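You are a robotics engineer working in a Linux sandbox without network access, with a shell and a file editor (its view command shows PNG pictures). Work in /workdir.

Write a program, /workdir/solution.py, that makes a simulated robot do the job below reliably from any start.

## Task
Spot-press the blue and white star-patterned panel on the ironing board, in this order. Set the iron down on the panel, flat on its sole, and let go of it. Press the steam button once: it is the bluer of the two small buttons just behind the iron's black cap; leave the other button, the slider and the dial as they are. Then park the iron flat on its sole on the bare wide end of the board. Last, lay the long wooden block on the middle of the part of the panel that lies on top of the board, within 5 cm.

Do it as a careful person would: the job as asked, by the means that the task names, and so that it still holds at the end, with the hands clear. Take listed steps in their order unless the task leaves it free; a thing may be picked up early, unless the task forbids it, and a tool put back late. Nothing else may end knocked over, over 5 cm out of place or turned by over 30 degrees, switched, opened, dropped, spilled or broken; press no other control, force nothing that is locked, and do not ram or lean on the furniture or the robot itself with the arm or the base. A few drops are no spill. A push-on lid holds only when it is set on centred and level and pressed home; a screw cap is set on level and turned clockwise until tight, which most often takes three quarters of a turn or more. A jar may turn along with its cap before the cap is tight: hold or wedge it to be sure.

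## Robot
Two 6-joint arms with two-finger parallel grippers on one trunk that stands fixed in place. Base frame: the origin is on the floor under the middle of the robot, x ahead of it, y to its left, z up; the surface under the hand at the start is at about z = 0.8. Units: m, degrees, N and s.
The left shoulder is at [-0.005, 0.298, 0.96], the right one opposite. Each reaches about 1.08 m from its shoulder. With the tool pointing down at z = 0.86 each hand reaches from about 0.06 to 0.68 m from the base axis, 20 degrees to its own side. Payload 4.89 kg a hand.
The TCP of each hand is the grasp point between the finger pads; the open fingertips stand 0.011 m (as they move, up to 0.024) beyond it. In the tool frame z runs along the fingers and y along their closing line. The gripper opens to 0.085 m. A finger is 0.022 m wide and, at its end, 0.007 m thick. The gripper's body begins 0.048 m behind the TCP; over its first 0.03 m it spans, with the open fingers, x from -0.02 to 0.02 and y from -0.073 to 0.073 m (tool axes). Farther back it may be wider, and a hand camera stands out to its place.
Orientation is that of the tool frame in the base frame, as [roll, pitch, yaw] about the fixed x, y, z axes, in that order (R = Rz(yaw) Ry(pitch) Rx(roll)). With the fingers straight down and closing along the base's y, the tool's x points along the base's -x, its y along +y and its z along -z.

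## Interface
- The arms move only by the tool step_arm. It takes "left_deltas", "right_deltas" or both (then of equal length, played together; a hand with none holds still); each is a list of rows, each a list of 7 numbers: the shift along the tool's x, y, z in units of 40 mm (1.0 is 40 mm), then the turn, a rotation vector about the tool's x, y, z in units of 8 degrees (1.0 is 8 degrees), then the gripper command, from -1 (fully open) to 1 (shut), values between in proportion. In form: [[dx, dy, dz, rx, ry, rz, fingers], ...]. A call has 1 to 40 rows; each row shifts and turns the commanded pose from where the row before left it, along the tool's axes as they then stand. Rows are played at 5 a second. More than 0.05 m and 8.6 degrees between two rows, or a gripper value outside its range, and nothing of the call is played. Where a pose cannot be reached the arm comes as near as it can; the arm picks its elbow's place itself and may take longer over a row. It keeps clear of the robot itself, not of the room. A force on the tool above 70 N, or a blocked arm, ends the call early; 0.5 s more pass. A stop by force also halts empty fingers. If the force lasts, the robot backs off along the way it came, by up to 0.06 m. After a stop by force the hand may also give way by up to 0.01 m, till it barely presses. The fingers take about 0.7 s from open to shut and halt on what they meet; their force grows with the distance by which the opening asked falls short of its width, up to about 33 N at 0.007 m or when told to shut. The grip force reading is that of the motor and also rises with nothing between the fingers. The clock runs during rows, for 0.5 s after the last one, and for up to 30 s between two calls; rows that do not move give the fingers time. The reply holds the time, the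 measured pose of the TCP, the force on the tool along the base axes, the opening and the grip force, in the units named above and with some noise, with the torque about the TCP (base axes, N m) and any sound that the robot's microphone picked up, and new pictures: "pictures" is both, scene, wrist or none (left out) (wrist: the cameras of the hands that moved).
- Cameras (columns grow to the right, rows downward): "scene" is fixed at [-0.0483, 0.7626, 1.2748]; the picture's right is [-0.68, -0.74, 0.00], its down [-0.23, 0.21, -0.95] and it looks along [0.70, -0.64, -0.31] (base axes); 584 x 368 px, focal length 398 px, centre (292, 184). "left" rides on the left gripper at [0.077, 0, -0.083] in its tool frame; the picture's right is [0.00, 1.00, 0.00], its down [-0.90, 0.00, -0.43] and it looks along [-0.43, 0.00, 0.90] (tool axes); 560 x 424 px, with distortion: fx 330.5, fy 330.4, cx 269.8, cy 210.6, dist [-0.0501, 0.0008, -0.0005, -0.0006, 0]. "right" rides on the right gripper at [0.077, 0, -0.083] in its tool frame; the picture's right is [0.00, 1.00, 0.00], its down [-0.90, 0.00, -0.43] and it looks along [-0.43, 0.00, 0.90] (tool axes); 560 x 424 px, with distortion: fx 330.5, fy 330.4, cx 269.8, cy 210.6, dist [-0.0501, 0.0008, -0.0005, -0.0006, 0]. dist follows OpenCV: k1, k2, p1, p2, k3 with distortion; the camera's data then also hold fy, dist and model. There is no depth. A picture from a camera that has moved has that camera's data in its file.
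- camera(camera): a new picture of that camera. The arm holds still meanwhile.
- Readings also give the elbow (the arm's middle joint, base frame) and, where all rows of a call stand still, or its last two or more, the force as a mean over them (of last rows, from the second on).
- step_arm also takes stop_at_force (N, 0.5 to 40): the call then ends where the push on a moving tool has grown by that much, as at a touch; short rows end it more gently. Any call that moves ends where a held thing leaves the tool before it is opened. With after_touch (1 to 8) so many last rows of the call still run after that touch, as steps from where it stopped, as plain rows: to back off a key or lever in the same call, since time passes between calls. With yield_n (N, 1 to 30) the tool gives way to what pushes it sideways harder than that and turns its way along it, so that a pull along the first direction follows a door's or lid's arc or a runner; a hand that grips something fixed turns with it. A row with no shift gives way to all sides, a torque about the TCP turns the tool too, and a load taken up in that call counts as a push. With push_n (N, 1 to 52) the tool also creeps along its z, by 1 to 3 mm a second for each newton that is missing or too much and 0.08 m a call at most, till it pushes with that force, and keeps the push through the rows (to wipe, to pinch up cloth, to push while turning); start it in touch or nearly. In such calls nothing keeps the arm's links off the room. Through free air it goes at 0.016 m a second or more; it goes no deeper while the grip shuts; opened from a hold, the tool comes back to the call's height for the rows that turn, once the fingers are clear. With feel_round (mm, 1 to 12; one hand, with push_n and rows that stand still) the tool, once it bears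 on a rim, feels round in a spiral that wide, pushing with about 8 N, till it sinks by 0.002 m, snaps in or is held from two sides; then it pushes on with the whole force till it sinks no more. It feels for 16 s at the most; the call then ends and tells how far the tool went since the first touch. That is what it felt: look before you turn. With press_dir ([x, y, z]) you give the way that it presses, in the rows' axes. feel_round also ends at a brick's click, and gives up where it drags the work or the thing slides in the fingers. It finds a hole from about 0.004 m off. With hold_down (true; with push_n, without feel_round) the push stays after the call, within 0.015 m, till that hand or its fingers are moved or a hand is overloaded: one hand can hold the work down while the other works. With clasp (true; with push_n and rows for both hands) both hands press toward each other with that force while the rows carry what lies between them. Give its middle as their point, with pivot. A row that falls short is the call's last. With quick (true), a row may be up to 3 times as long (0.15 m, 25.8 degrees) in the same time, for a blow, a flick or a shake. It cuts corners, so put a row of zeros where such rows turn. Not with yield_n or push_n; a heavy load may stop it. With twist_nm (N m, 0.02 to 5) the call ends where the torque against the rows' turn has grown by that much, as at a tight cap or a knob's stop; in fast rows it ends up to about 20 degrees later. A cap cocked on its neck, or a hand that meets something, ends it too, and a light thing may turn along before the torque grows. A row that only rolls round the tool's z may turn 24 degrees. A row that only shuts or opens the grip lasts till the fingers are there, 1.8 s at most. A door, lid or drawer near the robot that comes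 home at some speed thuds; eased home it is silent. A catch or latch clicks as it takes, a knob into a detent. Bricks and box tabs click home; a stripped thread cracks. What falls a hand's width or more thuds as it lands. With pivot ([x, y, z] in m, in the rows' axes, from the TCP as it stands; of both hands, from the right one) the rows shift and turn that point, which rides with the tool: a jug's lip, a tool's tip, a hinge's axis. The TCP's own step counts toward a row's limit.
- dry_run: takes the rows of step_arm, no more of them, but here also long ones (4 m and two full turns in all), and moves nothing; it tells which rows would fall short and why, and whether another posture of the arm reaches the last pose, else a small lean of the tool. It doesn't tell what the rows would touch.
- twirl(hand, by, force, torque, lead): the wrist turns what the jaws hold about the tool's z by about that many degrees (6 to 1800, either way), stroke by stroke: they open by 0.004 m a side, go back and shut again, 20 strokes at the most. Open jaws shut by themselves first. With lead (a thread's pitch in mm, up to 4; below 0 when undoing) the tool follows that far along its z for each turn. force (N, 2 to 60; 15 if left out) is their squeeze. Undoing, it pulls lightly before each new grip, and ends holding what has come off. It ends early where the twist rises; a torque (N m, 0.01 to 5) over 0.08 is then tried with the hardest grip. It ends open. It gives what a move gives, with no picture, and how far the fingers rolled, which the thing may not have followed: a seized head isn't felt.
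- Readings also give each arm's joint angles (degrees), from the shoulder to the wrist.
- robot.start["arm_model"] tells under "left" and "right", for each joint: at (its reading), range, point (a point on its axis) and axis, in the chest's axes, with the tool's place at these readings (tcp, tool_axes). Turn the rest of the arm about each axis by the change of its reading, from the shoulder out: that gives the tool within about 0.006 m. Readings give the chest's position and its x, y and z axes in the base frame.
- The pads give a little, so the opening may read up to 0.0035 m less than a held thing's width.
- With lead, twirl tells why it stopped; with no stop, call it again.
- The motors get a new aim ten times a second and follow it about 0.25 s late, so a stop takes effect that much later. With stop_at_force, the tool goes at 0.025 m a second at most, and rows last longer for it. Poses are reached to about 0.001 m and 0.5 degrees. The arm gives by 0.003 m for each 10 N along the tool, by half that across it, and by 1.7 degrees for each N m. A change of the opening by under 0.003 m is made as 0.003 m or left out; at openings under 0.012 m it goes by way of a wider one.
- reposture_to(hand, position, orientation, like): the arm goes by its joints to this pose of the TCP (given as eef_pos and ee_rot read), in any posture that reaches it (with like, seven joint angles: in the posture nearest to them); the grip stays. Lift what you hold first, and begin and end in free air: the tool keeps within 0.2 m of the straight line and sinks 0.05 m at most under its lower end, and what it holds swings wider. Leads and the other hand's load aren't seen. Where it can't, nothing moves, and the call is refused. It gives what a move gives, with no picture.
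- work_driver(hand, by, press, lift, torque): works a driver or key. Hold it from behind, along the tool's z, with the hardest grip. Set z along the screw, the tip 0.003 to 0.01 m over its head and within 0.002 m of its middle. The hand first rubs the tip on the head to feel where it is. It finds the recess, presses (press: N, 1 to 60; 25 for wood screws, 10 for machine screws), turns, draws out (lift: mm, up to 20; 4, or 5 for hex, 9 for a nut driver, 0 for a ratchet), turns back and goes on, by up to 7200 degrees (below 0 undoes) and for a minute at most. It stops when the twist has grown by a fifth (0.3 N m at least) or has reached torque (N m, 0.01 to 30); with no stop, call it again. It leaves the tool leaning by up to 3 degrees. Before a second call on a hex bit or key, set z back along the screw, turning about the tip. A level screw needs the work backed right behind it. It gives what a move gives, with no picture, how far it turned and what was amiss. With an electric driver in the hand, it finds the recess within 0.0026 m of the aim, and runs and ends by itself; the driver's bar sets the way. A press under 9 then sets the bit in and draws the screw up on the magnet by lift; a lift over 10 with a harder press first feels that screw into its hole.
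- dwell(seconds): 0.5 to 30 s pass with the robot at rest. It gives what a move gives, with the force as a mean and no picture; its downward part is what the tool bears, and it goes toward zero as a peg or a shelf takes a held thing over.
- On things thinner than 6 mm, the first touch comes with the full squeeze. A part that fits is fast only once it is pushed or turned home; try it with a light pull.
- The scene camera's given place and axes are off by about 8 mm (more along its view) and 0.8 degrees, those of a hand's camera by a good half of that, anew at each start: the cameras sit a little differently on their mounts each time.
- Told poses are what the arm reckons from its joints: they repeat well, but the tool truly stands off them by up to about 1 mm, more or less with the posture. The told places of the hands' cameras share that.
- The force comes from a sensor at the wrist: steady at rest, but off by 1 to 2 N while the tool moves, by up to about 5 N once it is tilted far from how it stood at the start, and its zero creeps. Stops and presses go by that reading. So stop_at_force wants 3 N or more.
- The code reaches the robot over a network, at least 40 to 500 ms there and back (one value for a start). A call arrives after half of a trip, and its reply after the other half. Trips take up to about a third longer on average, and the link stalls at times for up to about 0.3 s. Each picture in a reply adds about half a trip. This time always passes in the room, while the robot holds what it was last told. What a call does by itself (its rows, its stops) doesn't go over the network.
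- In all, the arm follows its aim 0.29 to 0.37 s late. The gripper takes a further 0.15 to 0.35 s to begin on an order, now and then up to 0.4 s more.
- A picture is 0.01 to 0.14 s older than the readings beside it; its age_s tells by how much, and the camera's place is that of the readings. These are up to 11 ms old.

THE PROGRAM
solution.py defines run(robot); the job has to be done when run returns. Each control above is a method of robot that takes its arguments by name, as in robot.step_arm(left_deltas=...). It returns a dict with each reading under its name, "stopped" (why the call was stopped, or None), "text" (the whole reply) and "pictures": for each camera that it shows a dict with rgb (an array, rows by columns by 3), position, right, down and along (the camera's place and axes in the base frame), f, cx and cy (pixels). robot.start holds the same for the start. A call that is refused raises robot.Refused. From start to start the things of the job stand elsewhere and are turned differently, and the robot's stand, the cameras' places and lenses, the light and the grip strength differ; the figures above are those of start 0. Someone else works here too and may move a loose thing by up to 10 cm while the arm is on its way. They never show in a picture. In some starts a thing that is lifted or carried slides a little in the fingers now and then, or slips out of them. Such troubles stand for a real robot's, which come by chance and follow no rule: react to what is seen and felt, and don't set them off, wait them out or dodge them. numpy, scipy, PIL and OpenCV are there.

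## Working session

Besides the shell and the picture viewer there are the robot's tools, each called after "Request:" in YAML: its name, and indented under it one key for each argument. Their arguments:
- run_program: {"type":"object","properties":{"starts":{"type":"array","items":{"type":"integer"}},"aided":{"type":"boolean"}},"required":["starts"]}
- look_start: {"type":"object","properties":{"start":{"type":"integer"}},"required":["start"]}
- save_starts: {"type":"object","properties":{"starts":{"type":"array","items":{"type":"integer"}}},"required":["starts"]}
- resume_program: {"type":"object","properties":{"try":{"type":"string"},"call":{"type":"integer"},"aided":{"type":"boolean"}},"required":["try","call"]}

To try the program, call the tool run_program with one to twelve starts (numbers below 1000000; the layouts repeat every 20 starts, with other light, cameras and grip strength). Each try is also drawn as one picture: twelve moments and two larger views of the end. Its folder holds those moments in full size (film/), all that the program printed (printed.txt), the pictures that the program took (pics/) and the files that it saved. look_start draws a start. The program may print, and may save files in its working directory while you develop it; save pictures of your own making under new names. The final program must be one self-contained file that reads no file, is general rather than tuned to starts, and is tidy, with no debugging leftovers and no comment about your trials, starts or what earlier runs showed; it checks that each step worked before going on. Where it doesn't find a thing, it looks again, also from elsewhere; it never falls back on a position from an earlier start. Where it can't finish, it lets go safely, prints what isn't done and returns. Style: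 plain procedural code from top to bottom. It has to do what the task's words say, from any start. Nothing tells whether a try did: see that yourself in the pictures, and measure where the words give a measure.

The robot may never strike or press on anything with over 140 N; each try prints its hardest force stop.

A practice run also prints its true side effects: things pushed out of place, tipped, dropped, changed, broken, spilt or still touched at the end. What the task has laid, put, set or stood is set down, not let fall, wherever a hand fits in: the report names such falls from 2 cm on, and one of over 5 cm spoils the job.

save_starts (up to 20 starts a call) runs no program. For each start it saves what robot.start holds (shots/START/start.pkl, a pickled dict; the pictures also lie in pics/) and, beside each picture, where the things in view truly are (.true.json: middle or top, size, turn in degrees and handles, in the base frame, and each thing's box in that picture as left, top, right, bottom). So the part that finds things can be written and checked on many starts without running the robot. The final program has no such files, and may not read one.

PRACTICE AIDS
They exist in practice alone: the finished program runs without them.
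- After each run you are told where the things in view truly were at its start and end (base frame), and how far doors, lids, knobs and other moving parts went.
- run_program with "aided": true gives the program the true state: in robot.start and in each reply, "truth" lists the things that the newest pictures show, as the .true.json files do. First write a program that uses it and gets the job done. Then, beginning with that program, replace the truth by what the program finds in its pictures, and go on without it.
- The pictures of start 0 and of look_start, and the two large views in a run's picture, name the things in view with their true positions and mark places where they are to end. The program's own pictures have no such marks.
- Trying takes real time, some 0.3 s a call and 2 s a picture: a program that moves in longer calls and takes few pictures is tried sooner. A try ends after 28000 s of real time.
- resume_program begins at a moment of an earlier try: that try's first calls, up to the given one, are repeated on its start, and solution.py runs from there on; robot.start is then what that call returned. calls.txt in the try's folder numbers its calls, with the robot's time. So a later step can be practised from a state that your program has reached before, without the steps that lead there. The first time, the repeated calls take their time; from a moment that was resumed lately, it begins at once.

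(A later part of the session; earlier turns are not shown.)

```bash
cd /workdir/dev; cat build.py; wc -l head.py motion.py see.py job.py; cat head.py motion.py
```

```text
import sys
parts=[open(f'/workdir/dev/{f}.py').read().strip('\n') for f in ['head','motion','see','job']+sys.argv[1:]]
open('/workdir/solution.py','w').write('\n\n\n'.join(parts)+'\n')
  124 head.py
  123 motion.py
  388 see.py
  271 job.py
  906 total
"""Spot-press the panel on the ironing board.

The iron is set on the panel, its steam button is pressed, the iron is parked on the
bare wide end, and the wooden block is laid on the middle of the panel.

The place of a thing is [x, y, z, yaw]: the middle of its underside and its heading.
Lengths are in metres, angles in degrees, forces in newtons.
"""
import cv2
import numpy as np
from scipy.optimize import least_squares
from scipy.spatial.transform import Rotation

HANDS = ("right", "left")
UP = np.array([0.0, 0.0, 1.0])
OPEN, SHUT = -1.0, 1.0
TABLE_Z = 0.8

# The arms: shoulder axis, wrist offsets and how far the elbow may be stretched.
ARM_AXIS = {"left": np.array([0.06, 0.42, 0.96]), "right": np.array([0.06, -0.42, 0.96])}
WRIST_TO_TCP, WRIST_SIDE, WRIST_LINK = 0.242, 0.134, 0.100
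STRETCH_MIN, STRETCH_MAX = 0.165, 0.809
CAMERA_AT = np.array([0.077, 0.0, -0.083])
CLEAR_VIEW = np.array([-0.24, 0.0, 0.97])  # line of sight that passes clear of the fingers
FINGERTIP = 0.024  # shut fingertips beyond the TCP

# The iron, in its own frame: x toward the nose, y to its left, z up from the sole.
HANDLE = np.array([-0.043, 0.0, 0.111])
HANDLE_WIDTHS = (0.023, 0.035)  # openings at which the fingers hold it
CORD_BOSS = np.array([-0.145, 0.0, 0.0])
IRON_TOP = np.array([0.005, 0.0, 0.13])
PLATE_HEIGHT = 0.055
BUTTON = np.array([0.025, 0.011, 0.132])  # where the left button is pressed; the right one mirrors it
PAST_CLICK = 0.0014  # how much deeper the button is pushed once it has clicked
SOLE = np.array([[0.145, 0, 0], [0.05, 0.05, 0], [-0.125, 0.06, 0], [-0.125, -0.06, 0], [0.05, -0.05, 0]])
CARRY_HEIGHT = 0.035
CORD_INSET = 0.04  # the cord hangs clear of the board while its boss is this near the edge
HOVER = 0.05

BLOCK_LENGTH = 0.2
BLOCK_SECTIONS = ((0.056, 0.044), (0.044, 0.056))  # width and height, lying flat and on its side
BLOCK_WIDTHS = (0.038, 0.061)
BLOCK_GRIP = 0.026 * UP
BLOCK_HOVER = 0.07

BOARD_WIDTH = 0.42
BOARD_ZONE = ((0.80, 0.0), (0.45, 0.80))  # middle and half sizes of where the board is looked for
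TABLE_AIMS = ((0.36, 0.17), (0.36, -0.17), (0.3, 0.0), (0.45, 0.45), (0.45, -0.45))  # views that cover the table
EDGE_RISE = 0.03  # least rise of log brightness, per pixel, that counts as an edge
PLACE_SPREAD = np.array([0.01, 0.01, 0.01, 5.0])  # how far a fit may stray from its first guess at little cost
WELL_SEEN = 0.85  # share of the fingertips' outline that a camera's seat is trusted from
SHIFTS = (0.0, 0.06, -0.06)  # of the viewpoint, from one look at the board to the next


class GiveUp(Exception):
    """A step could not be done."""


# ---------------------------------------------------------------- geometry

def turn(yaw):
    return Rotation.from_euler("z", yaw, degrees=True).as_matrix()


def heading(vector):
    return float(np.degrees(np.arctan2(vector[1], vector[0])))


def wrap(angle):
    return (angle + 180.0) % 360.0 - 180.0


def to_base(place, points):
    return np.asarray(points) @ turn(place[3]).T + place[:3]


def to_own(place, points):
    return (np.asarray(points) - place[:3]) @ turn(place[3])


def close_to(place, other, distance, angle):
    return np.linalg.norm(place[:2] - other[:2]) < distance and abs(wrap(place[3] - other[3])) < angle


def nearest_hand(point):
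    return min(HANDS, key=lambda hand: np.linalg.norm(point[:2] - ARM_AXIS[hand][:2]))


def leaning(pitch, roll):
    """Tool axes for fingers that point down, leaning to -x by pitch and to +y by roll."""
    z = np.array([-np.tan(np.radians(pitch)), np.tan(np.radians(roll)), -1.0])
    z /= np.linalg.norm(z)
    y = np.cross(z, [1.0, 0.0, 0.0])
    y /= np.linalg.norm(y)
    return np.column_stack([np.cross(y, z), y, z])


def stretch(hand, tcp, tool_z):
    """Distance from shoulder to wrist that a tool pose takes; works on stacks of poses."""
    wrist = tcp - WRIST_TO_TCP * tool_z - ARM_AXIS[hand]
    radius = np.maximum(np.hypot(wrist[..., 0], wrist[..., 1]), WRIST_SIDE)
    swing = np.arctan2(wrist[..., 1], wrist[..., 0]) + np.sign(ARM_AXIS[hand][1]) * np.arcsin(WRIST_SIDE / radius)
    normal = np.stack([-np.sin(swing), np.cos(swing), np.zeros_like(swing)], axis=-1)
    outward = np.cross(tool_z, normal)
    wrist = wrist - WRIST_LINK * outward / np.linalg.norm(outward, axis=-1, keepdims=True)
    return np.linalg.norm(wrist - normal * np.sum(wrist * normal, axis=-1, keepdims=True), axis=-1)


def choose_hold(hand, stops, pitches, rolls):
    """The least lean with which the hand reaches the most of the stops, in their order.

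    A stop is (point, yaw, distance back along the fingers). Gives (axes, stops reached, lean).
    """
    leans = sorted(((p, r) for p in pitches for r in rolls), key=lambda lean: np.hypot(*lean))
    holds = np.array([leaning(*lean) for lean in leans])
    reached = np.zeros(len(leans), int)
    for count, (point, yaw, back) in enumerate(stops):
        tool_z = holds[:, :, 2] @ turn(yaw).T
        length = stretch(hand, point - back * tool_z, tool_z)
        reached += (reached == count) & (length > STRETCH_MIN) & (length < STRETCH_MAX)
    best = int(np.argmax(reached))
    return holds[best], int(reached[best]), float(np.hypot(*leans[best]))


# ---------------------------------------------------------------- moving

def tool_pose(state, hand):
    reading = state["reading"]
    axes = Rotation.from_euler("xyz", reading[hand + "_ee_rot"], degrees=True).as_matrix()
    return np.array(reading[hand + "_eef_pos"], float), axes


def play(state, hand, rows, pictures="none", **options):
    """Plays the rows, 40 to a call. Gives the reason why they were stopped, or None."""
    for first in range(0, len(rows), 40):
        reply = state["robot"].step_arm(**{hand + "_deltas": rows[first:first + 40]}, pictures=pictures, **options)
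        state["reading"] = reply
        if reply["stopped"]:
            return reply["stopped"]
    return None


def rows_through(state, hand, poses, step, twist=7.0):
    """Rows from the tool's pose through the poses, at most step and twist to a row."""
    point, axes = tool_pose(state, hand)
    rows = []
    for next_point, next_axes in poses:
        spin = Rotation.from_matrix(axes.T @ next_axes).as_rotvec()
        shift = next_point - point
        count = int(np.ceil(max(np.linalg.norm(shift) / step, np.degrees(np.linalg.norm(spin)) / twist, 1)))
        for k in range(count):
            now = axes @ Rotation.from_rotvec(spin * k / count).as_matrix()
            row = [*(now.T @ shift / count / 0.04), *(np.degrees(spin) / count / 8.0), state["grip"][hand]]
            rows.append([float(value) for value in row])
        point, axes = next_point, next_axes
    return rows


def move(state, hand, poses, step=0.035, twist=7.0, **options):
    return play(state, hand, rows_through(state, hand, poses, step, twist), **options)


def go(state, hand, poses, step=0.035):
    """Moves through free air and makes sure that the tool arrives."""
    point, axes = poses[-1]
    for _ in range(3):
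        stopped = move(state, hand, poses, step)
        if stopped:
            raise GiveUp(f"the {hand} arm was stopped in free air: {stopped}")
        now_point, now_axes = tool_pose(state, hand)
        off_angle = np.degrees(Rotation.from_matrix(axes.T @ now_axes).magnitude())
        if np.linalg.norm(now_point - point) < 0.003 and off_angle < 1.5:
            return
        poses = poses[-1:]
    raise GiveUp(f"the {hand} arm does not reach {np.round(point, 3)}")


def set_grip(state, hand, grip):
    """Opens or shuts the fingers and gives their opening."""
    state["grip"][hand] = grip
    play(state, hand, [[0.0] * 6 + [grip]])
    play(state, hand, [[0.0] * 6 + [grip]] * 2)
    return state["reading"][hand + "_opening"]


def holds(state, hand, widths):
    return state["grip"][hand] == SHUT and widths[0] < state["reading"][hand + "_opening"] < widths[1]


def aim_camera(hand, target, yaw, distance):
    """Tool pose whose camera has a clear view of the target, leaning no more than reach demands."""
    outward = heading(target - ARM_AXIS[hand])
    for lean in range(0, 60, 2):
        axes = turn(outward) @ leaning(-lean, 0) @ turn(outward - yaw)
        point = target - axes @ (CAMERA_AT + distance * CLEAR_VIEW)
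        if stretch(hand, point, axes[:, 2]) < STRETCH_MAX - 0.015:
            break
    return point, axes


def travel(state, hand, point, axes):
    """Goes to a pose by way of a height that clears the iron and its cord."""
    clear_z = (state["board_z"] or TABLE_Z + 0.1) + 0.27
    poses = []
    for end_point, end_axes in (tool_pose(state, hand), (point, axes)):
        if end_point[2] < clear_z - 0.02:
            high = np.array([*end_point[:2], clear_z])
            inward = turn(heading(high - ARM_AXIS[hand]))[:, 0] * -0.01
            for _ in range(15):
                if stretch(hand, high, end_axes[:, 2]) < STRETCH_MAX:
                    break
                high = high + inward
            poses.append((high, end_axes))
    go(state, hand, poses + [(point, axes)])


def rest(state, hand):
    """Takes a hand back to its own side, high over the table."""
    travel(state, hand, ARM_AXIS[hand] * [1, 1.2, 1] + [0.36, 0.0, 0.32], turn(180) @ leaning(0, 0))


def use(state, hand):
    """Makes room for a hand by taking the other one back."""
    if state["active"] not in (None, hand):
        rest(state, state["active"])
    state["active"] = hand


def set_down(state, hand, widths, force):
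    """Lowers what the hand holds, if anything, until a second touch confirms that a surface bears it."""
    for _ in range(8):
        if not holds(state, hand, widths):
            return
        point, axes = tool_pose(state, hand)
        stopped = move(state, hand, [(point - 0.06 * UP, axes)], step=0.002, stop_at_force=force)
        if stopped and point[2] - tool_pose(state, hand)[0][2] < 0.004:
            return
    raise GiveUp("no surface was felt under the load")


def let_go(state, hand, back):
    """Opens the fingers and draws them back along their own axis."""
    set_grip(state, hand, OPEN)
    point, axes = tool_pose(state, hand)
    move(state, hand, [(point - back * axes[:, 2], axes)], step=0.015)
```

```bash
cd /workdir/dev; cat job.py
```

```text
# ---------------------------------------------------------------- the iron

def iron_across(board, along, yaw):
    """The iron's place with its cord boss near the board's far edge, at a distance along it."""
    boss = to_base(board["place"], [along, board["far"] - CORD_INSET, 0.0])
    return np.array([*(boss - turn(yaw) @ CORD_BOSS), yaw])


def iron_route(board, iron, goal):
    """Places that take the iron to the goal without its cord dragging over the panel.

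    The iron first swings its heel out to the far edge, so that the cord hangs clear of the
    board, and follows that edge until it is abreast of the goal.
    """
    swung, abreast = (iron_across(board, to_own(board["place"], to_base(place, CORD_BOSS))[0], goal[3])
                      for place in (iron, goal))
    boss = to_base(iron, CORD_BOSS)
    route = [iron]
    for share in np.linspace(0.25, 1.0, 4):
        yaw = iron[3] + share * wrap(goal[3] - iron[3])
        point = boss + share * (to_base(swung, CORD_BOSS) - boss) - turn(yaw) @ CORD_BOSS
        route.append(np.array([*point[:2], iron[2], yaw]))
    count = max(1, int(np.linalg.norm(abreast[:2] - swung[:2]) / 0.05))
    points = [*np.linspace(swung[:2], abreast[:2], count + 1)[1:], goal[:2]]
    return route + [np.array([*point, iron[2], goal[3]]) for point in points]


def plan_iron_carry(board, iron, goal):
    """The hand and the hold that take the iron farthest along its route, and that part of it."""
    route = iron_route(board, iron, goal)
    stops = [(to_base(iron, HANDLE), iron[3], HOVER)]
    stops += [(to_base(place, HANDLE) + CARRY_HEIGHT * UP, place[3], 0.0) for place in route]
    plans = [(hand, *choose_hold(hand, stops, range(-4, 22), range(-26, 27))) for hand in HANDS]
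    hand, hold, reached, _ = min(plans, key=lambda plan: (-plan[2], plan[3]))
    if reached < 3:
        raise GiveUp("the iron is out of reach")
    return hand, hold, route[:reached - 1]


def grip_point(hold):
    """The TCP in the iron's frame: as deep on the handle as keeps the fingertips off the dial."""
    dip = FINGERTIP * -hold[2, 2] + 0.011 * abs(hold[2, 0]) + 0.022 * abs(hold[2, 1])
    return HANDLE + (dip - 0.030) * UP


def come_down(state, hand, point, axes):
    """Brings the tool down to a pose just over the iron. False if it meets something on the way."""
    go(state, hand, [(point + 0.04 * UP - 0.03 * turn(heading(point - ARM_AXIS[hand]))[:, 0], axes)], step=0.02)
    return not move(state, hand, [(point, axes)], step=0.005, stop_at_force=8)


def grasp_iron(state, hand, hold, iron, wary):
    """Grips the handle; if wary, only while the pictures show the iron in its place. False if not gripped."""
    axes = turn(iron[3]) @ hold
    point = to_base(iron, grip_point(hold))
    ready = come_down(state, hand, point - HOVER * axes[:, 2], axes)
    ready = ready and (not wary or bluer_side(look(state, hand), iron))
    ready = ready and not move(state, hand, [(point, axes)], step=0.005, stop_at_force=8)
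    if ready and (not wary or bluer_side(look(state, hand), iron)):
        set_grip(state, hand, SHUT)
    if holds(state, hand, HANDLE_WIDTHS):
        return True
    let_go(state, hand, HOVER)
    return False


def bring_iron(state, iron, goal, arrived):
    """Sets the iron down at the goal, in as many lifts as it takes. Gives its place."""
    wary = True
    for _ in range(10):
        hand, hold, route = plan_iron_carry(state["board"], iron, goal)
        if hand != state["active"]:
            iron = find_iron(state, hand, iron)
            continue
        if not grasp_iron(state, hand, hold, iron, wary):
            before, iron = iron, find_iron(state, hand, iron)
            wary = not close_to(iron, before, 0.005, 2)
            continue
        grip = grip_point(hold)
        poses = [(to_base(place, grip) + CARRY_HEIGHT * UP, turn(place[3]) @ hold) for place in route]
        move(state, hand, poses, step=0.018, twist=6.0)
        set_down(state, hand, HANDLE_WIDTHS, 10)
        point, axes = tool_pose(state, hand)
        yaw = heading((axes @ hold.T)[:, 0])
        let_go(state, hand, HOVER)
        iron = find_iron(state, hand, np.array([*(point - turn(yaw) @ grip)[:2], iron[2], yaw]))
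        if arrived(state["board"], iron):
            return iron
    raise GiveUp("the iron could not be brought to its place")


def on_panel(board, iron):
    sole = to_own(board["place"], to_base(iron, SOLE))
    return np.all(np.abs(sole) < [board["length"] / 2 - 0.04, board["far"] - 0.01, 0.01])


def park_place(board):
    """The iron's place across the middle of the bare wide end."""
    middle = to_base(board["place"], [np.mean(board["park"]), board["far"] - BOARD_WIDTH / 2, 0.0])
    return np.array([*middle, board["place"][3] - 90.0])


def on_wide_end(board, iron):
    goal = park_place(board)
    return close_to(iron, goal, 0.03, 15) and abs(iron[2] - goal[2]) < 0.01


def push_till_click(state, hand, top):
    """Pushes straight down in small steps on a button whose top the fingertips meet at a height of the TCP.

    Ends just past the click, short of the button's hard end. False if there was no click.
    """
    point, axes = tool_pose(state, hand)
    depth, bottom, clicked = point[2] - top + 0.003, top - 0.009, False
    for _ in range(45):
        count = int(np.ceil(depth / 0.0005))
        row = [*(-UP @ axes * depth / count / 0.04).tolist(), 0.0, 0.0, 0.0, SHUT]
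        stopped = play(state, hand, [row] * count, stop_at_force=15)
        height = tool_pose(state, hand)[0][2]
        if not clicked and "click" in state["reading"]["text"]:
            clicked, bottom = True, height - PAST_CLICK
        if stopped or height < bottom or state["reading"][hand + "_force"][2] > 25:
            break
        depth = 0.0008
    return clicked


def press_steam(state, iron):
    """Presses the bluer button once with the shut fingertips. False if it was not pressed."""
    hand = state["active"]
    side = bluer_side(look(state, hand), iron)
    if not side:
        return False
    button = BUTTON * [1, side, 1]
    over_button = to_base(iron, button) + 0.055 * UP
    hold, reached, _ = choose_hold(hand, [(over_button, iron[3], 0.0)], range(0, 21), range(-12, 13))
    if not reached:
        return False
    corner_dip = np.abs(hold[2]) @ [0.011, 0.007, 0.0]
    touch = button + corner_dip * UP - FINGERTIP * hold[:, 2]
    set_grip(state, hand, SHUT)
    clicked = False
    if come_down(state, hand, to_base(iron, touch) + 0.02 * UP, turn(iron[3]) @ hold):
        view = look(state, hand)
        seen, share = fit_outline(view, brightness(view), iron_outline(), iron, (0.006, 0.004, 0.002, 0.0015))
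        if share > 0.75 and close_to(seen, iron, 0.012, 6) and abs(seen[2] - iron[2]) < 0.008:
            point = to_base(seen, touch)
            go(state, hand, [(point + 0.007 * UP, turn(seen[3]) @ hold)], step=0.006)
            clicked = push_till_click(state, hand, point[2])
    point, axes = tool_pose(state, hand)
    move(state, hand, [(point + 0.035 * UP, axes)], step=0.01)
    set_grip(state, hand, OPEN)
    return clicked


# ---------------------------------------------------------------- the block

def plan_block_carry(block, goal):
    """The hand, its hold, and its yaw at the block and at the goal.

    Close to its shoulder the hand leans inward, and swings round on the way to lean outward at the goal.
    """
    hand = nearest_hand(block)
    inward = heading(ARM_AXIS[hand] - block[:3])
    askew = wrap(2 * (block[3] - inward)) / 2
    for pitches, swing in ((range(0, 26), 0.0), (range(-30, 0), np.copysign(130.0, askew))):
        goal_yaw = heading(ARM_AXIS[hand] - goal) + swing
        stops = [(block[:3] + BLOCK_GRIP, inward + askew, back) for back in (0.0, BLOCK_HOVER)]
        stops += [(goal + BLOCK_GRIP + rise * UP, goal_yaw, 0.0) for rise in (0.0, CARRY_HEIGHT)]
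        hold, reached, _ = choose_hold(hand, stops, pitches, [0])
        if reached == len(stops):
            return hand, hold, inward + askew, goal_yaw
    raise GiveUp("the block is out of reach")


def lay_block(state, goal):
    """Lays the block at the goal and checks that it lies there."""
    block = find_block(state)
    for _ in range(10):
        hand, hold, yaw, goal_yaw = plan_block_carry(block, goal)
        use(state, hand)
        axes = turn(yaw) @ hold
        travel(state, hand, block[:3] + BLOCK_GRIP - BLOCK_HOVER * axes[:, 2], axes)
        seen = block_in(look(state, hand), state["board"], block, 0.24, [block[2]], height_spread=0.005)
        if seen is not None:
            seen[3] = yaw + wrap(2 * (seen[3] - yaw)) / 2
        if seen is None or not close_to(seen, np.array([*block[:3], yaw]), 0.025, 10):
            block = find_block(state, block)
            continue
        axes = turn(seen[3]) @ hold
        point = seen[:3] + BLOCK_GRIP
        go(state, hand, [(point - 0.045 * axes[:, 2], axes)], step=0.015)
        if not move(state, hand, [(point, axes)], step=0.005, stop_at_force=6):
            set_grip(state, hand, SHUT)
        if holds(state, hand, BLOCK_WIDTHS):
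            over_goal = goal + BLOCK_GRIP + CARRY_HEIGHT * UP
            lifted = np.array([*point[:2], over_goal[2]])
            move(state, hand, [(lifted, axes), (over_goal, turn(goal_yaw) @ hold)], step=0.025)
            set_down(state, hand, BLOCK_WIDTHS, 6)
        point = tool_pose(state, hand)[0]
        let_go(state, hand, HOVER)
        block = find_block(state, point)
        if np.linalg.norm(block[:3] - goal) < 0.025:
            return
    raise GiveUp("the block could not be laid on the panel")


# ---------------------------------------------------------------- the job

def take_stock(state):
    """Measures the board and finds the iron on it. Gives the iron's place."""
    views, board = survey(state)
    plate = red_plate(views, board["place"][2])
    if plate is None:
        plate = to_base(board["place"], [-np.mean(board["park"]), 0.0, 0.0])
    iron = find_iron(state, nearest_hand(plate), np.array([*plate, 180.0]))
    state["board_z"] = iron[2]
    state["board"] = board_in(views, iron[2]) or board
    return iron


def withdraw(state):
    """Sets down whatever the hand at work still holds, lets go and takes it back."""
    hand = state["active"]
    if hand is None:
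        return
    if state["grip"][hand] == SHUT:
        set_down(state, hand, (HANDLE_WIDTHS[0], BLOCK_WIDTHS[1]), 8)
        let_go(state, hand, HOVER)
    use(state, None)


def run(robot):
    state = {
        "robot": robot, "reading": robot.start, "active": "left", "board": None, "board_z": None,
        "grip": {hand: OPEN for hand in HANDS}, "cameras": {hand: {"share": 0.0} for hand in HANDS},
    }
    to_do = ["setting the iron on the panel", "pressing the steam button", "parking the iron", "laying the block"]
    try:
        rest(state, "right")
        iron = take_stock(state)
        board = state["board"]

        between_arms = to_own(board["place"], board["place"][:3] * [1, 0, 1])[0] + 0.03
        spot = iron_across(board, np.clip(between_arms, -0.08, 0.08), board["place"][3] - 82.0)
        iron = bring_iron(state, iron, spot, on_panel)
        to_do.pop(0)

        for _ in range(4):
            if press_steam(state, iron):
                break
            iron = find_iron(state, nearest_hand(iron), iron)
            if not on_panel(board, iron):
                iron = bring_iron(state, iron, spot, on_panel)
        else:
            raise GiveUp("the steam button did not click")
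        to_do.pop(0)

        hand = plan_iron_carry(board, iron, park_place(board))[0]
        bring_iron(state, find_iron(state, hand, iron), park_place(board), on_wide_end)
        to_do.pop(0)

        lay_block(state, survey(state)[1]["place"][:3])
    except (GiveUp, robot.Refused) as trouble:
        print(f"Not done: {', '.join(to_do)} ({trouble}).")
    try:
        withdraw(state)
    except (GiveUp, robot.Refused) as trouble:
        print(f"The hand could not be taken back ({trouble}).")
```

```bash
cd /workdir/dev; cat exp.py; cat tail.py; ls /workdir /workdir/runs
```

```text
def run(robot):
    state = {"robot": robot, "reading": robot.start, "active": "right", "board": None, "board_z": 0.9,
        "grip": {hand: OPEN for hand in HANDS}, "cameras": {hand: {"share": 0.0} for hand in HANDS}}
    rng = np.random.default_rng(1)
    hand = "right"
    set_grip(state, hand, SHUT)
    truth = robot.start["truth"]
    def show(truth):
        T = {t["name"]: t for t in truth}
        print(T["steam iron"]["centre"], T["steam iron"]["tilt"], T["steam iron"]["foot_top_z"], [(T[k]["now"], T[k]["handles"]) for k in ("steam burst button", "spray button") if k in T])
    show(truth)
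    pitch, roll, bx, by = 0, 0, 0.003, 0.0
    T = {t["name"]: t for t in truth}
    yaw = T["steam iron"]["yaw"]; top = np.array(T["steam burst button"]["handles"][0])
    hold = leaning(pitch, roll); axes = turn(yaw) @ hold
    tip = top + turn(yaw) @ [bx + rng.uniform(-0.0015, 0.0015), by + rng.uniform(-0.0015, 0.0015), np.abs(hold[2]) @ [0.011, 0.007, 0.0]]
    point = tip - 0.024 * axes[:, 2]
    go(state, hand, [(point + 0.04 * UP, axes)], step=0.02)
    go(state, hand, [(point + 0.005 * UP, axes)], step=0.006)
    depth = 0.006
    for _ in range(14):
        count = int(np.ceil(depth / 0.0005))
        st = play(state, hand, [[*(-UP @ axes * depth / count / 0.04).tolist(), 0.0, 0.0, 0.0, SHUT]] * count, stop_at_force=15)
        r = state["reading"]
        print(r["clock"], round(1000 * (point[2] - tool_pose(state, hand)[0][2]), 1), r["right_force"], r["text"].split("\n")[-1], st)
        if "click" in r["text"]: break
        depth = 0.0008
    play(state, hand, [[0.0] * 6 + [SHUT]] * 2, pictures="both")
    show(state["reading"]["truth"])


# ---- dev logging
import pickle, traceback
LOG = []
class Spy:
    def __init__(self, robot):
        self.r = robot; self.start = robot.start; self.Refused = robot.Refused
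        LOG.append(("start", robot.start))
    def __getattr__(self, name):
        f = getattr(self.r, name)
        def call(**kw):
            r = f(**kw)
            st = [s.name for s in traceback.extract_stack()[:-1]]
            tag = ">".join(st[st.index("_run") + 1:] if "_run" in st else st[st.index("run") + 1:])
            LOG.append((tag, {**r, "kw": kw}))
            return r
        return call
_run = run
def run(robot):
    try:
        _run(Spy(robot))
    finally:
        pickle.dump(LOG, open("log.pkl", "wb"))
/workdir:
__pycache__
dev
pics
runs
shots
solution.py
start0

/workdir/runs:
002_start17
003_start9
004_start9
005_start11
005_start16
005_start5
005_start9
006_start0
006_start11
006_start15
006_start17
006_start18
006_start4
006_start5
006_start6
007_start0
007_start1
007_start15
007_start3
007_start7
007_start9
008_start22
008_start24
008_start25
008_start26
008_start28
008_start30
008_start31
008_start32
008_start33
008_start34
008_start36
008_start37
009_start26
010_start26
011_start40
011_start41
011_start42
011_start43
012_start3
013_start3
014_start1
014_start19
014_start2
014_start8
015_start44
015_start45
015_start46
015_start47
015_start48
015_start49
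015_start50
015_start51
015_start52
015_start53
015_start54
015_start55
016_start44
017_start56
017_start57
017_start58
017_start59
017_start60
017_start61
017_start62
017_start63
017_start64
017_start65
017_start66
017_start67
018_start58
019_start58
020_start58
```

```bash
cd /workdir/dev; cat see.py
```

```text
# ---------------------------------------------------------------- pictures

def project(view, points):
    """The pixels of points that are given in the view's frame."""
    local = (np.asarray(points) - view["position"]) @ view["axes"]
    x, y = np.moveaxis(np.clip(local[..., :2] / np.maximum(local[..., 2:], 1e-3), -2, 2), -1, 0)
    k1, k2, p1, p2, k3 = view["dist"]
    r2 = x * x + y * y
    radial = 1 + r2 * (k1 + r2 * (k2 + r2 * k3))
    column = view["cx"] + view["f"] * (x * radial + 2 * p1 * x * y + p2 * (r2 + 2 * x * x))
    row = view["cy"] + view["fy"] * (y * radial + 2 * p2 * x * y + p1 * (r2 + 2 * y * y))
    return np.stack([column, row], axis=-1)


def sample(view, image, pixels):
    """The image's values at a grid of pixels, and which of them are in clear view."""
    pixels = pixels.astype(np.float32)
    values = cv2.remap(image.astype(np.float32), pixels, None, cv2.INTER_LINEAR, borderMode=cv2.BORDER_REPLICATE)
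    return values, cv2.remap(view["clear"], pixels, None, cv2.INTER_NEAREST) > 0


def level_grid(place, half_x, half_y, step):
    """A level grid of points round a place; its columns run along the place's x, its rows along y."""
    spans = [np.arange(-half, half + step / 2, step) for half in (half_x, half_y)]
    return to_base(place, np.stack(np.meshgrid(*spans, [0.0]), axis=-1)[:, :, 0])


def patch(view, image, place, centre, half_x, half_y):
    """The image's values over a level patch of a thing."""
    grid = level_grid(np.array([*to_base(place, centre), place[3]]), half_x, half_y, 0.001)
    return sample(view, image, project(view, grid))[0]


def seen_from(view, origin, axes):
    """The view with its camera told in the frame that has this origin and these axes."""
    return {**view, "position": (view["position"] - origin) @ axes, "axes": axes.T @ view["axes"]}


def clear_of_gripper(view, opening):
    """A mask of the pixels that the gripper does not hide. The view is in the tool's frame."""
    clear = np.ones(view["rgb"].shape[:2], np.uint8)
    inner, tip = opening / 2 - 0.002, 0.012 if opening > 0.08 else FINGERTIP + 0.002
    section = [(inner, tip), (inner + 0.014, tip), (inner, tip - 0.04), (0.025, -0.048), (0.08, -0.048)]
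    for side in (1, -1):
        corners = [[x, side * y, z] for x in (-0.013, 0.013) for y, z in section]
        cv2.fillConvexPoly(clear, cv2.convexHull(project(view, corners).astype(np.int32)), 0)
    clear[int(project(view, [0.02, 0.0, -0.046])[1]):] = 0
    return clear


def brightness(view):
    return np.log(view["rgb"].max(axis=2) + 20.0)


def tints(view):
    """How much redder and how much bluer than white each pixel is, both measured against green."""
    red, green, blue = np.moveaxis(np.log(view["rgb"] / view["white"] + 8.0), -1, 0)
    return red - green, blue - green


def crimson(view):
    red, blue = tints(view)
    return (red + blue > 0.45) & (red - blue > 0.2)


def indigo(view):
    red, blue = tints(view)
    return (blue - red > 0.45) & (red < 0)


def yellowness(view):
    """High on light wood; low on dark wood, on white and on blue."""
    _, green, blue = np.moveaxis(view["rgb"] / view["white"], -1, 0)
    return np.log(np.maximum(green - 0.8 * blue, 0.0) + 20.0)


def from_above(views, images, grid):
    """The mean of what the views show at the grid's points, and where any of them shows something."""
    samples = [sample(view, image, project(view, grid)) for view, image in zip(views, images)]
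    count = sum(clear.astype(np.float32) for _, clear in samples)
    return sum(values * clear for values, clear in samples) / np.maximum(count, 1), count > 0


def largest_blob(mask, gap):
    """The mask's pixels in its largest cluster, where gaps of so many pixels are bridged."""
    joined = cv2.dilate(mask.astype(np.uint8), cv2.getStructuringElement(cv2.MORPH_ELLIPSE, (gap, gap)))
    labels = cv2.connectedComponents(joined)[1]
    return mask & (labels == np.argmax(np.bincount(labels[mask], minlength=1)))


# ---------------------------------------------------------------- outlines

def strokes(corners, length):
    """A line through corners, cut into short strokes. An outline has its dark side on their left."""
    corners = np.asarray(corners, float)
    run_length = np.r_[0.0, np.cumsum(np.linalg.norm(np.diff(corners, axis=0), axis=1))]
    cuts = np.linspace(0.0, run_length[-1], int(round(run_length[-1] / length)) + 1)
    points = np.column_stack([np.interp(cuts, run_length, column) for column in corners.T])
    return np.stack([points[:-1], points[1:]], axis=1)


def both_sides(outline):
    return np.concatenate([outline, outline[:, ::-1] * [1, -1, 1]])


def finger_outline():
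    """The edges of the open fingertips as the hand's camera sees them, in the tool's frame."""
    end = strokes([[0.0098, 0.0485, 0.0093], [0.0098, 0.0435, 0.0093]], 0.0005)
    tip = strokes([[0.007, 0.0425, 0.0105], [-0.007, 0.0425, 0.0105]], 0.001)
    side = strokes([[-0.011, 0.0425, 0.006], [-0.011, 0.0425, -0.022]], 0.0015)
    return both_sides(np.concatenate([end, tip, side]))


def iron_outline():
    """The black cap, the gap between the buttons and the dark strip on the handle."""
    angles = np.linspace(0.0, np.pi, 45)
    circle = np.column_stack([np.cos(angles), np.sin(angles), 0 * angles])
    cap = [0.0637, 0.0, 0.129] + np.sign(circle) * np.abs(circle) ** 0.45 * [0.0213, 0.0206, 0.0]
    gap = [[0.031, 0.002, 0.129], [0.013, 0.002, 0.129]]
    strip = [[-0.031, 0.0102, 0.127], [-0.085, 0.0102, 0.127], [-0.0915, 0.007, 0.127], [-0.094, 0.0, 0.128]]
    return both_sides(np.concatenate([strokes(line, 0.003) for line in (cap, gap, strip)]))


def block_outline(width, height):
    """The edges of the block's top, without its rounded corners."""
    x, y = BLOCK_LENGTH / 2 - 0.0005, width / 2 - 0.0005
    end = strokes([[x, y - 0.006, height], [x, 0.0, height]], 0.002)
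    side = strokes([[0.006 - x, y, height], [x - 0.006, y, height]], 0.005)
    return both_sides(np.concatenate([end, end[:, ::-1] * [-1, 1, 1], side]))


def slopes(image):
    """How an image rises along its columns and its rows."""
    return np.dstack(np.gradient(image)[::-1])


def match_outline(view, image, outline, centre, half, step):
    """The places round a centre where an outline lies best along the image's edges, best first."""
    middles = outline.mean(axis=1)
    grid = level_grid(np.array([*(centre + middles[:, 2].mean() * UP), 0.0]), half, half, step)
    values, clear = sample(view, image, project(view, grid))
    slope = slopes(values)
    slope *= clear[..., None] / np.hypot(np.linalg.norm(slope, axis=2, keepdims=True), 2 * EDGE_RISE)
    outward = np.cross(outline[:, 1] - outline[:, 0], UP)
    outward /= np.linalg.norm(outward, axis=1, keepdims=True)
    radius = int(np.hypot(middles[:, 0], middles[:, 1]).max() / step) + 2
    matches = []
    for yaw in range(0, 360, 3):
        template = np.zeros((2 * radius + 1, 2 * radius + 1, 2), np.float32)
        columns, rows, _ = np.round(middles @ turn(yaw).T / step).astype(int).T + radius
        np.add.at(template, (rows, columns), (outward @ turn(yaw).T)[:, :2])
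        _, score, _, (column, row) = cv2.minMaxLoc(cv2.matchTemplate(slope, template, cv2.TM_CCORR))
        matches.append((score, [*grid[row + radius, column + radius, :2], centre[2], yaw]))
    return [np.array(place) for _, place in sorted(matches, reverse=True)]


def fit_outline(view, image, outline, place, reaches, spread=PLACE_SPREAD, slack=0.001):
    """Moves a place until its outline lies on the image's edges, looking within each reach in turn.

    Gives the place and the share of the visible strokes that then lie within the slack of an edge.
    """
    start = place = np.array(place, float)
    middles = outline.mean(axis=1)
    slope = slopes(image)
    steps = np.linspace(-1.0, 1.0, 61)
    for reach in reaches:
        ends = project(view, to_base(place, outline))
        along = ends[:, 1] - ends[:, 0]
        normal = along[:, ::-1] * [-1, 1] / np.maximum(np.linalg.norm(along, axis=1, keepdims=True), 1e-6)
        scale = view["f"] / np.linalg.norm(to_base(place, middles) - view["position"], axis=1)
        offsets = np.maximum(reach * scale, 2.5)[:, None] * steps
        pixels = ends.mean(axis=1)[:, None] + offsets[..., None] * normal[:, None]
        values, clear = sample(view, slope, pixels)
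        rise = np.sum(values * normal[:, None], axis=2)
        rise *= clear & (rise > 0.9 * np.linalg.norm(values, axis=2))
        best = (np.arange(len(outline)), np.argmax(rise * (1 - 0.5 * steps ** 2), axis=1))
        visible = clear[:, len(steps) // 2]
        found = visible & (rise[best] > EDGE_RISE) & (np.abs(steps[best[1]]) < 1.0)
        if found.sum() < 15:
            return place, 0.0

        def misfit(trial):
            gap = project(view, to_base(trial, middles[found])) - pixels[best][found]
            return np.r_[np.sum(gap * normal[found], axis=1), (trial - start) / spread]

        fit = least_squares(misfit, place, x_scale=spread, loss="soft_l1", f_scale=0.5)
        place = fit.x
    on_edge = np.abs(fit.fun[:-4]) < np.maximum(1.0, slack * scale[found])
    return place, on_edge.sum() / visible.sum()


# ---------------------------------------------------------------- what a picture shows

def panel_rectangle(views, z):
    """The place, length and width of the panel's part on top of the board, or None.

    The place's x runs along the board and its y away from the robot.
    """
    step = 0.004
    grid = level_grid(np.array([*BOARD_ZONE[0], z, 0.0]), *BOARD_ZONE[1], step)
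    blue = from_above(views, [indigo(view) for view in views], grid)[0]
    panel = largest_blob(blue > 0.4, 7)
    if panel.sum() * step ** 2 < 0.02:
        return None
    corners = cv2.boxPoints(cv2.minAreaRect(grid[panel][:, :2].astype(np.float32)))
    across, along = sorted((corners[1] - corners[0], corners[2] - corners[1]), key=np.linalg.norm)
    yaw = -90.0 + wrap(2 * (heading(along) + 90.0)) / 2
    return np.array([*corners.mean(axis=0), z, yaw]), float(np.linalg.norm(along)), float(np.linalg.norm(across))


def board_height(views):
    """The height at which two views agree best on the panel's pattern."""
    masks = [indigo(view) for view in views]
    heights = TABLE_Z + np.arange(0.02, 0.2, 0.003)
    overlap = []
    for z in heights:
        grid = level_grid(np.array([*BOARD_ZONE[0], z, 0.0]), *BOARD_ZONE[1], 0.006)
        first, second = (np.multiply(*sample(view, mask, project(view, grid))) for view, mask in zip(views, masks))
        overlap.append(np.sum(first * second) / np.sqrt(np.sum(first ** 2) * np.sum(second ** 2) + 1))
    return heights[np.argmax(overlap)]


def board_in(views, z):
    """The board as the views show it, or None.

    Its place is the middle of the panel, which hangs over its far edge; park is the stretch
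    along it that is the bare wide end. That end is told from the pointed one by its broad edge.
    """
    panel = panel_rectangle(views, z)
    if panel is None:
        return None
    place, length, width = panel
    grid = level_grid(place, 0.75, 0.12, 0.005)
    along = to_own(place, grid[0])[:, 0]
    light, seen = from_above(views, [np.log(view["rgb"].min(axis=2) + 10.0) for view in views], grid)
    beyond_panel = np.abs(along) > length / 2 + 0.15
    fall = -np.sign(along) * np.gradient(light, axis=1) * beyond_panel * cv2.erode(seen.astype(np.uint8), np.ones((1, 3)))
    breadth = np.percentile(cv2.dilate(fall, np.ones((1, 7))), 25, axis=0)
    if breadth.max() < 0.15:
        return None
    end = along[np.argmax(np.median(fall, axis=0) * (breadth > breadth.max() / 2))]
    return {"place": place, "length": length, "far": width / 2, "park": (np.copysign(length / 2, end), end)}


def red_plate(views, z):
    """The point of the board under the red plate below the iron's handle, or None."""
    step = 0.003
    grid = level_grid(np.array([*BOARD_ZONE[0], z + PLATE_HEIGHT, 0.0]), *BOARD_ZONE[1], step)
    red = from_above(views, [crimson(view) for view in views], grid)[0]
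    plate = largest_blob(cv2.blur(red, (3, 3)) > 0.45, 15)
    return grid[plate].mean(axis=0) - PLATE_HEIGHT * UP if plate.sum() * step ** 2 > 0.0003 else None


def bluer_side(view, iron):
    """The side of the iron (+1 left, -1 right) with the bluer button. 0 if the buttons are not there."""
    red, blue = tints(view)
    image = np.dstack([red, blue - red, brightness(view)])
    left, right = (np.median(patch(view, image, iron, [0.024, y, 0.131], 0.007, 0.004), axis=(0, 1))
                   for y in (0.01, -0.01))
    gap = np.percentile(patch(view, image, iron, [0.024, 0.0, 0.128], 0.007, 0.004)[..., 2], 20)
    side = 1 if left[0] < right[0] else -1
    two_tints = 0.04 < abs(left[0] - right[0]) < 0.25 and 0.05 < (left if side > 0 else right)[1] < 0.55
    return side if two_tints and gap < min(left[2], right[2]) - 0.03 else 0


def iron_in(view, near):
    """The iron's place, if the view shows it standing on its sole near a point; else None."""
    image, outline = brightness(view), iron_outline()
    fits = [fit_outline(view, image, outline, place, (0.006, 0.004, 0.002, 0.0015))
            for rise in (0.0, -0.01, 0.01)
            for place in match_outline(view, image, outline, near + rise * UP, 0.27, 0.0025)[:2]]
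    fits = [(place, share) for place, share in fits
            if share > 0.6 and abs(place[2] - near[2]) < 0.03 and bluer_side(view, place)]
    return max(fits, key=lambda fit: fit[1])[0] if fits else None


def surface_height(board, point):
    """The height of what is on top at a point: the board or the table."""
    across = to_own(board["place"], [*point[:2], 0.0])[1]
    return board["place"][2] if 0 < board["far"] - across < BOARD_WIDTH else TABLE_Z


def block_in(view, board, near, half, heights, height_spread=1e-5):
    """The block's place, if the view shows it near a point at one of the heights; else None."""
    image, blue = yellowness(view), tints(view)[1]
    spread = np.array([0.01, 0.01, height_spread, 5.0])
    fits = []
    for z in heights:
        for width, height in BLOCK_SECTIONS:
            outline = block_outline(width, height)
            for place in match_outline(view, image, outline, np.array([*near[:2], z]), half, 0.004)[:4]:
                place, share = fit_outline(view, image, outline, place, (0.01, 0.007, 0.005), spread, slack=0.004)
                wooden = np.median(patch(view, blue, place, height * UP, 0.07, 0.015)) < -0.08
                if wooden and abs(place[2] - z) < 0.012 and z < surface_height(board, place) + 0.015:
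                    fits.append((share, place))
    share, place = max(fits, key=lambda fit: fit[0], default=(0.0, None))
    return place if share > 0.68 else None


# ---------------------------------------------------------------- looking

def look(state, hand):
    """A new picture of a hand's camera, with the camera's true place in the base frame.

    The camera's seat on its mount and its colour of white are learnt from the first picture
    that shows the open fingertips well.
    """
    play(state, hand, [[0.0] * 6 + [state["grip"][hand]]], pictures="wrist")
    picture = state["reading"]["pictures"][hand]
    rgb = cv2.GaussianBlur(picture["rgb"].astype(np.float32), (0, 0), 0.8)
    view = {key: picture[key] for key in ("f", "fy", "cx", "cy", "dist", "position")}
    view.update(rgb=rgb, clear=np.ones(rgb.shape[:2], np.uint8))
    view["axes"] = np.column_stack([picture["right"], picture["down"], picture["along"]])
    point, axes = tool_pose(state, hand)
    view = seen_from(view, point, axes)
    camera = state["cameras"][hand]
    if camera["share"] < WELL_SEEN:
        reaches = (0.012, 0.008, 0.005, 0.003, 0.0015, 0.001)
        fits = [fit_outline(view, brightness(view), finger_outline(), [x, 0.0, z, 0.0], reaches)
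                for x, z in ((0.0, 0.0), (0.006, -0.008), (-0.006, 0.008))]
        camera["seat"], camera["share"] = max(fits, key=lambda fit: fit[1])
        light = rgb.min(axis=2)
        white = np.median(rgb[light >= np.percentile(light, 70)], axis=0)
        camera["white"] = white / white[1]
    view = seen_from(view, camera["seat"][:3], turn(camera["seat"][3]))
    view.update(clear=clear_of_gripper(view, state["reading"][hand + "_opening"]), white=camera["white"])
    return seen_from(view, -point @ axes, axes.T)


def overview(state, hand, shift):
    """A view of the board from high on the hand's own side, shifted forward and outward."""
    use(state, hand)
    side = np.sign(ARM_AXIS[hand][1])
    travel(state, hand, np.array([0.52 + shift, side * (0.21 + shift), 1.45 - abs(shift)]), turn(180) @ leaning(17, 0))
    return look(state, hand)


def survey(state):
    """Views of the board from both hands, and the board as they show it."""
    for shift in SHIFTS:
        views = [overview(state, hand, shift) for hand in sorted(HANDS, key=lambda hand: hand != state["active"])]
        board = board_in(views, state["board_z"] or board_height(views))
        if board is not None and all(camera["share"] >= WELL_SEEN for camera in state["cameras"].values()):
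            return views, board
    raise GiveUp("the board with the panel was not found")


def find_iron(state, hand, iron):
    """Looks at the iron from close by and in line with it, starting from a guess. Gives its place."""
    use(state, hand)
    misses = 0
    for _ in range(8):
        travel(state, hand, *aim_camera(hand, to_base(iron, IRON_TOP), iron[3], 0.27 + 0.02 * misses))
        seen = iron_in(look(state, hand), iron[:3])
        if seen is not None and close_to(seen, iron, 0.025, 15):
            return seen
        if seen is None:
            plate = red_plate([overview(state, hand, SHIFTS[misses % len(SHIFTS)])], iron[2])
            seen = np.array([*(iron[:3] if plate is None else plate), 180 + (0, 40, -40)[misses % 3]])
            misses += 1
        iron = seen
    raise GiveUp("the iron was not found standing on its sole")


def find_block(state, near=None):
    """Looks for the block, first near a point if one is given, then all over. Gives its place.

    A block seen far off the line of sight counts only if a look straight at it shows it again.
    """
    board = state["board"]
    side = np.sign(ARM_AXIS[state["active"]][1])
    aims = [np.array([x, side * y]) for x, y in TABLE_AIMS]
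    aims.insert(2, board["place"][:2])
    looks = [(nearest_hand(point), point, 0.6) for point in aims]
    if near is not None:
        looks.insert(0, (state["active"], near[:2], 0.45))
    for hand, point, distance in looks:
        for _ in range(2):
            use(state, hand)
            travel(state, hand, *aim_camera(hand, np.array([*point, surface_height(board, point)]), 180, distance))
            block = block_in(look(state, hand), board, point, distance, (TABLE_Z, board["place"][2]))
            if block is None:
                break
            if np.linalg.norm(block[:2] - point) < 0.15:
                return block
            hand, point = nearest_hand(block), block[:2]
    raise GiveUp("the wooden block was not found")
```

```bash
cd /workdir/runs; sed -n 1,50p 017_start58/calls.txt | cut -c1-200; ls 017_start58 018_start58 019_start58 020_start58; cat 018_start58/printed.txt | head -40; cat 020_start58/printed.txt | head -30
```

```text
1 2.2 s step_arm
2 5.0 s step_arm
3 6.1 s step_arm
4 9.6 s step_arm
5 12.8 s step_arm
6 14.0 s step_arm
7 18.0 s step_arm
8 19.1 s step_arm
9 24.1 s step_arm
10 25.2 s step_arm
11 29.1 s step_arm
12 32.2 s step_arm
13 33.3 s step_arm
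14 36.4 s step_arm
15 37.6 s step_arm
16 39.9 s step_arm
17 41.2 s step_arm
18 50.1 s step_arm
19 55.3 s step_arm
20 57.1 s step_arm
21 59.9 s step_arm
22 61.2 s step_arm
23 63.0 s step_arm
24 65.1 s step_arm
25 66.2 s step_arm
26 68.7 s step_arm
27 71.0 s step_arm
28 72.4 s step_arm
29 74.3 s step_arm
30 77.4 s step_arm
31 78.6 s step_arm
32 80.3 s step_arm
33 85.6 s step_arm
34 86.9 s step_arm
35 88.2 s step_arm
36 89.6 s step_arm
37 91.3 s step_arm
38 93.3 s step_arm
39 94.6 s step_arm
40 99.4 s step_arm
41 104.2 s step_arm
42 105.3 s step_arm
43 109.2 s step_arm
44 112.1 s step_arm
45 113.3 s step_arm
46 116.7 s step_arm
47 117.9 s step_arm
48 120.2 s step_arm
49 121.5 s step_arm
50 128.8 s step_arm
017_start58:
calls.txt
film
film.png
pics
printed.txt
solution.py

018_start58:
calls.txt
film
film.png
pics
printed.txt
solution.py

019_start58:
calls.txt
film
film.png
pics
printed.txt
solution.py

020_start58:
calls.txt
film
film.png
pics
printed.txt
solution.py
(0.025, 0.011) True [-179.8, 0.0, -160.0]
   tip [3.5 1.1 0.1] F [ 0.3 -0.2  2. ] False 0.0 
   tip [ 3.8  1.1 -0.6] F [0.1 0.1 3.5] True 0.0 
   tip [ 3.7  1.  -1.5] F [-0.   0.2  3.9] False 0.0 
   tip [ 3.7  1.  -1.6] F [0.3 0.2 4.2] False 0.0 
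   tip [ 3.9  1.2 -2.2] F [0.4 0.2 4.4] True 0.0 
(0.025, 0.011) True [179.8, 0.2, -159.6]
   tip [ 3.1  0.1 -1. ] F [0.3 0.3 2.6] False 0.0 
   tip [ 3.2  0.  -1.4] F [0.3 0.4 3. ] False 0.0 
   tip [ 3.1  0.1 -1.8] F [0.5 0.2 3.3] False 0.0 
   tip [ 3.1  0.2 -2.5] F [0.9 0.1 3.9] False 0.0 
   tip [ 3.2  0.2 -3.3] F [0.5 0.2 4.3] True 0.0 
   tip [ 3.3  0.1 -3.8] F [0.  0.4 5. ] False 0.0 
   tip [ 3.4  0.1 -4.3] F [0.6 0.3 5.4] False 0.0 
   tip [ 3.5  0.2 -5.2] F [0.4 0.4 6.2] False 0.0 
(0.022, 0.011) True [-180.0, 0.1, -160.6]
   tip [-0.4  0.4 -0.8] F [-0.2  0.1  2.5] False 0.0 
   tip [-0.3  0.4 -1. ] F [-0.1  0.   2.6] False 0.0 
   tip [-0.3  0.5 -1.4] F [-0.5  0.2  3.1] False 0.0 
   tip [-0.2  0.7 -2.2] F [-0.6  0.2  3.8] False 0.0 
   tip [-0.2  0.7 -2.7] F [-0.4 -0.1  3.8] False 0.0 
   tip [-0.2  0.8 -2.9] F [-0.7  0.   4.2] True 0.0 
   tip [-0.1  0.9 -3.4] F [-0.6  0.   4.5] False 0.0 
   tip [-0.1  0.7 -4.2] F [-0.7  0.   5.3] False 0.0 
   tip [-0.2  0.7 -5. ] F [-0.8  0.3  5.6] False 0.0 
(0.025, 0.009) True [180.0, 0.4, -160.1]
   tip [ 2.8 -1.5 -0.7] F [ 0.1 -0.8  2.7] False 0.0 
   tip [ 2.8 -1.2 -1.5] F [ 0.4 -0.1  3.3] False 0.0 
   tip [ 2.8 -1.2 -1.5] F [ 0.3 -0.3  3.2] False 0.0 
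   tip [ 2.7 -1.3 -2.8] F [-0.3 -0.2  4.2] False 0.0 
   tip [ 2.4 -1.4 -3.3] F [ 1.7 -0.2  4.7] True 0.0 
   tip [ 2.9 -1.4 -3.8] F [-0.3 -0.3  5. ] False 0.0 
   tip [ 2.6 -1.4 -4.1] F [ 1.5 -0.1  5.8] False 0.0 
   tip [ 2.7 -1.5 -4.8] F [1.1 0.  6.5] False 0.0 
[0.821, -0.049, 0.994] 0 [0.901, 1.088] [(-0.0, [[0.803, -0.066, 1.032]]), (-0.0, [[0.796, -0.047, 1.032]])]
77.4 0.0 [-0.4, -0.6, 1.5] chest axes: [[1.0, 0.0, 0.0001], [0.0, 1.0, 0.0], [-0.0001, 0.0, 1.0]] None
78.7 0.5 [-0.2, -0.3, 3.1] heard: click None
[0.821, -0.049, 0.994] 0 [0.901, 1.088] [(0.0008, [[0.803, -0.066, 1.032]]), (-0.0, [[0.797, -0.047, 1.032]])]
```

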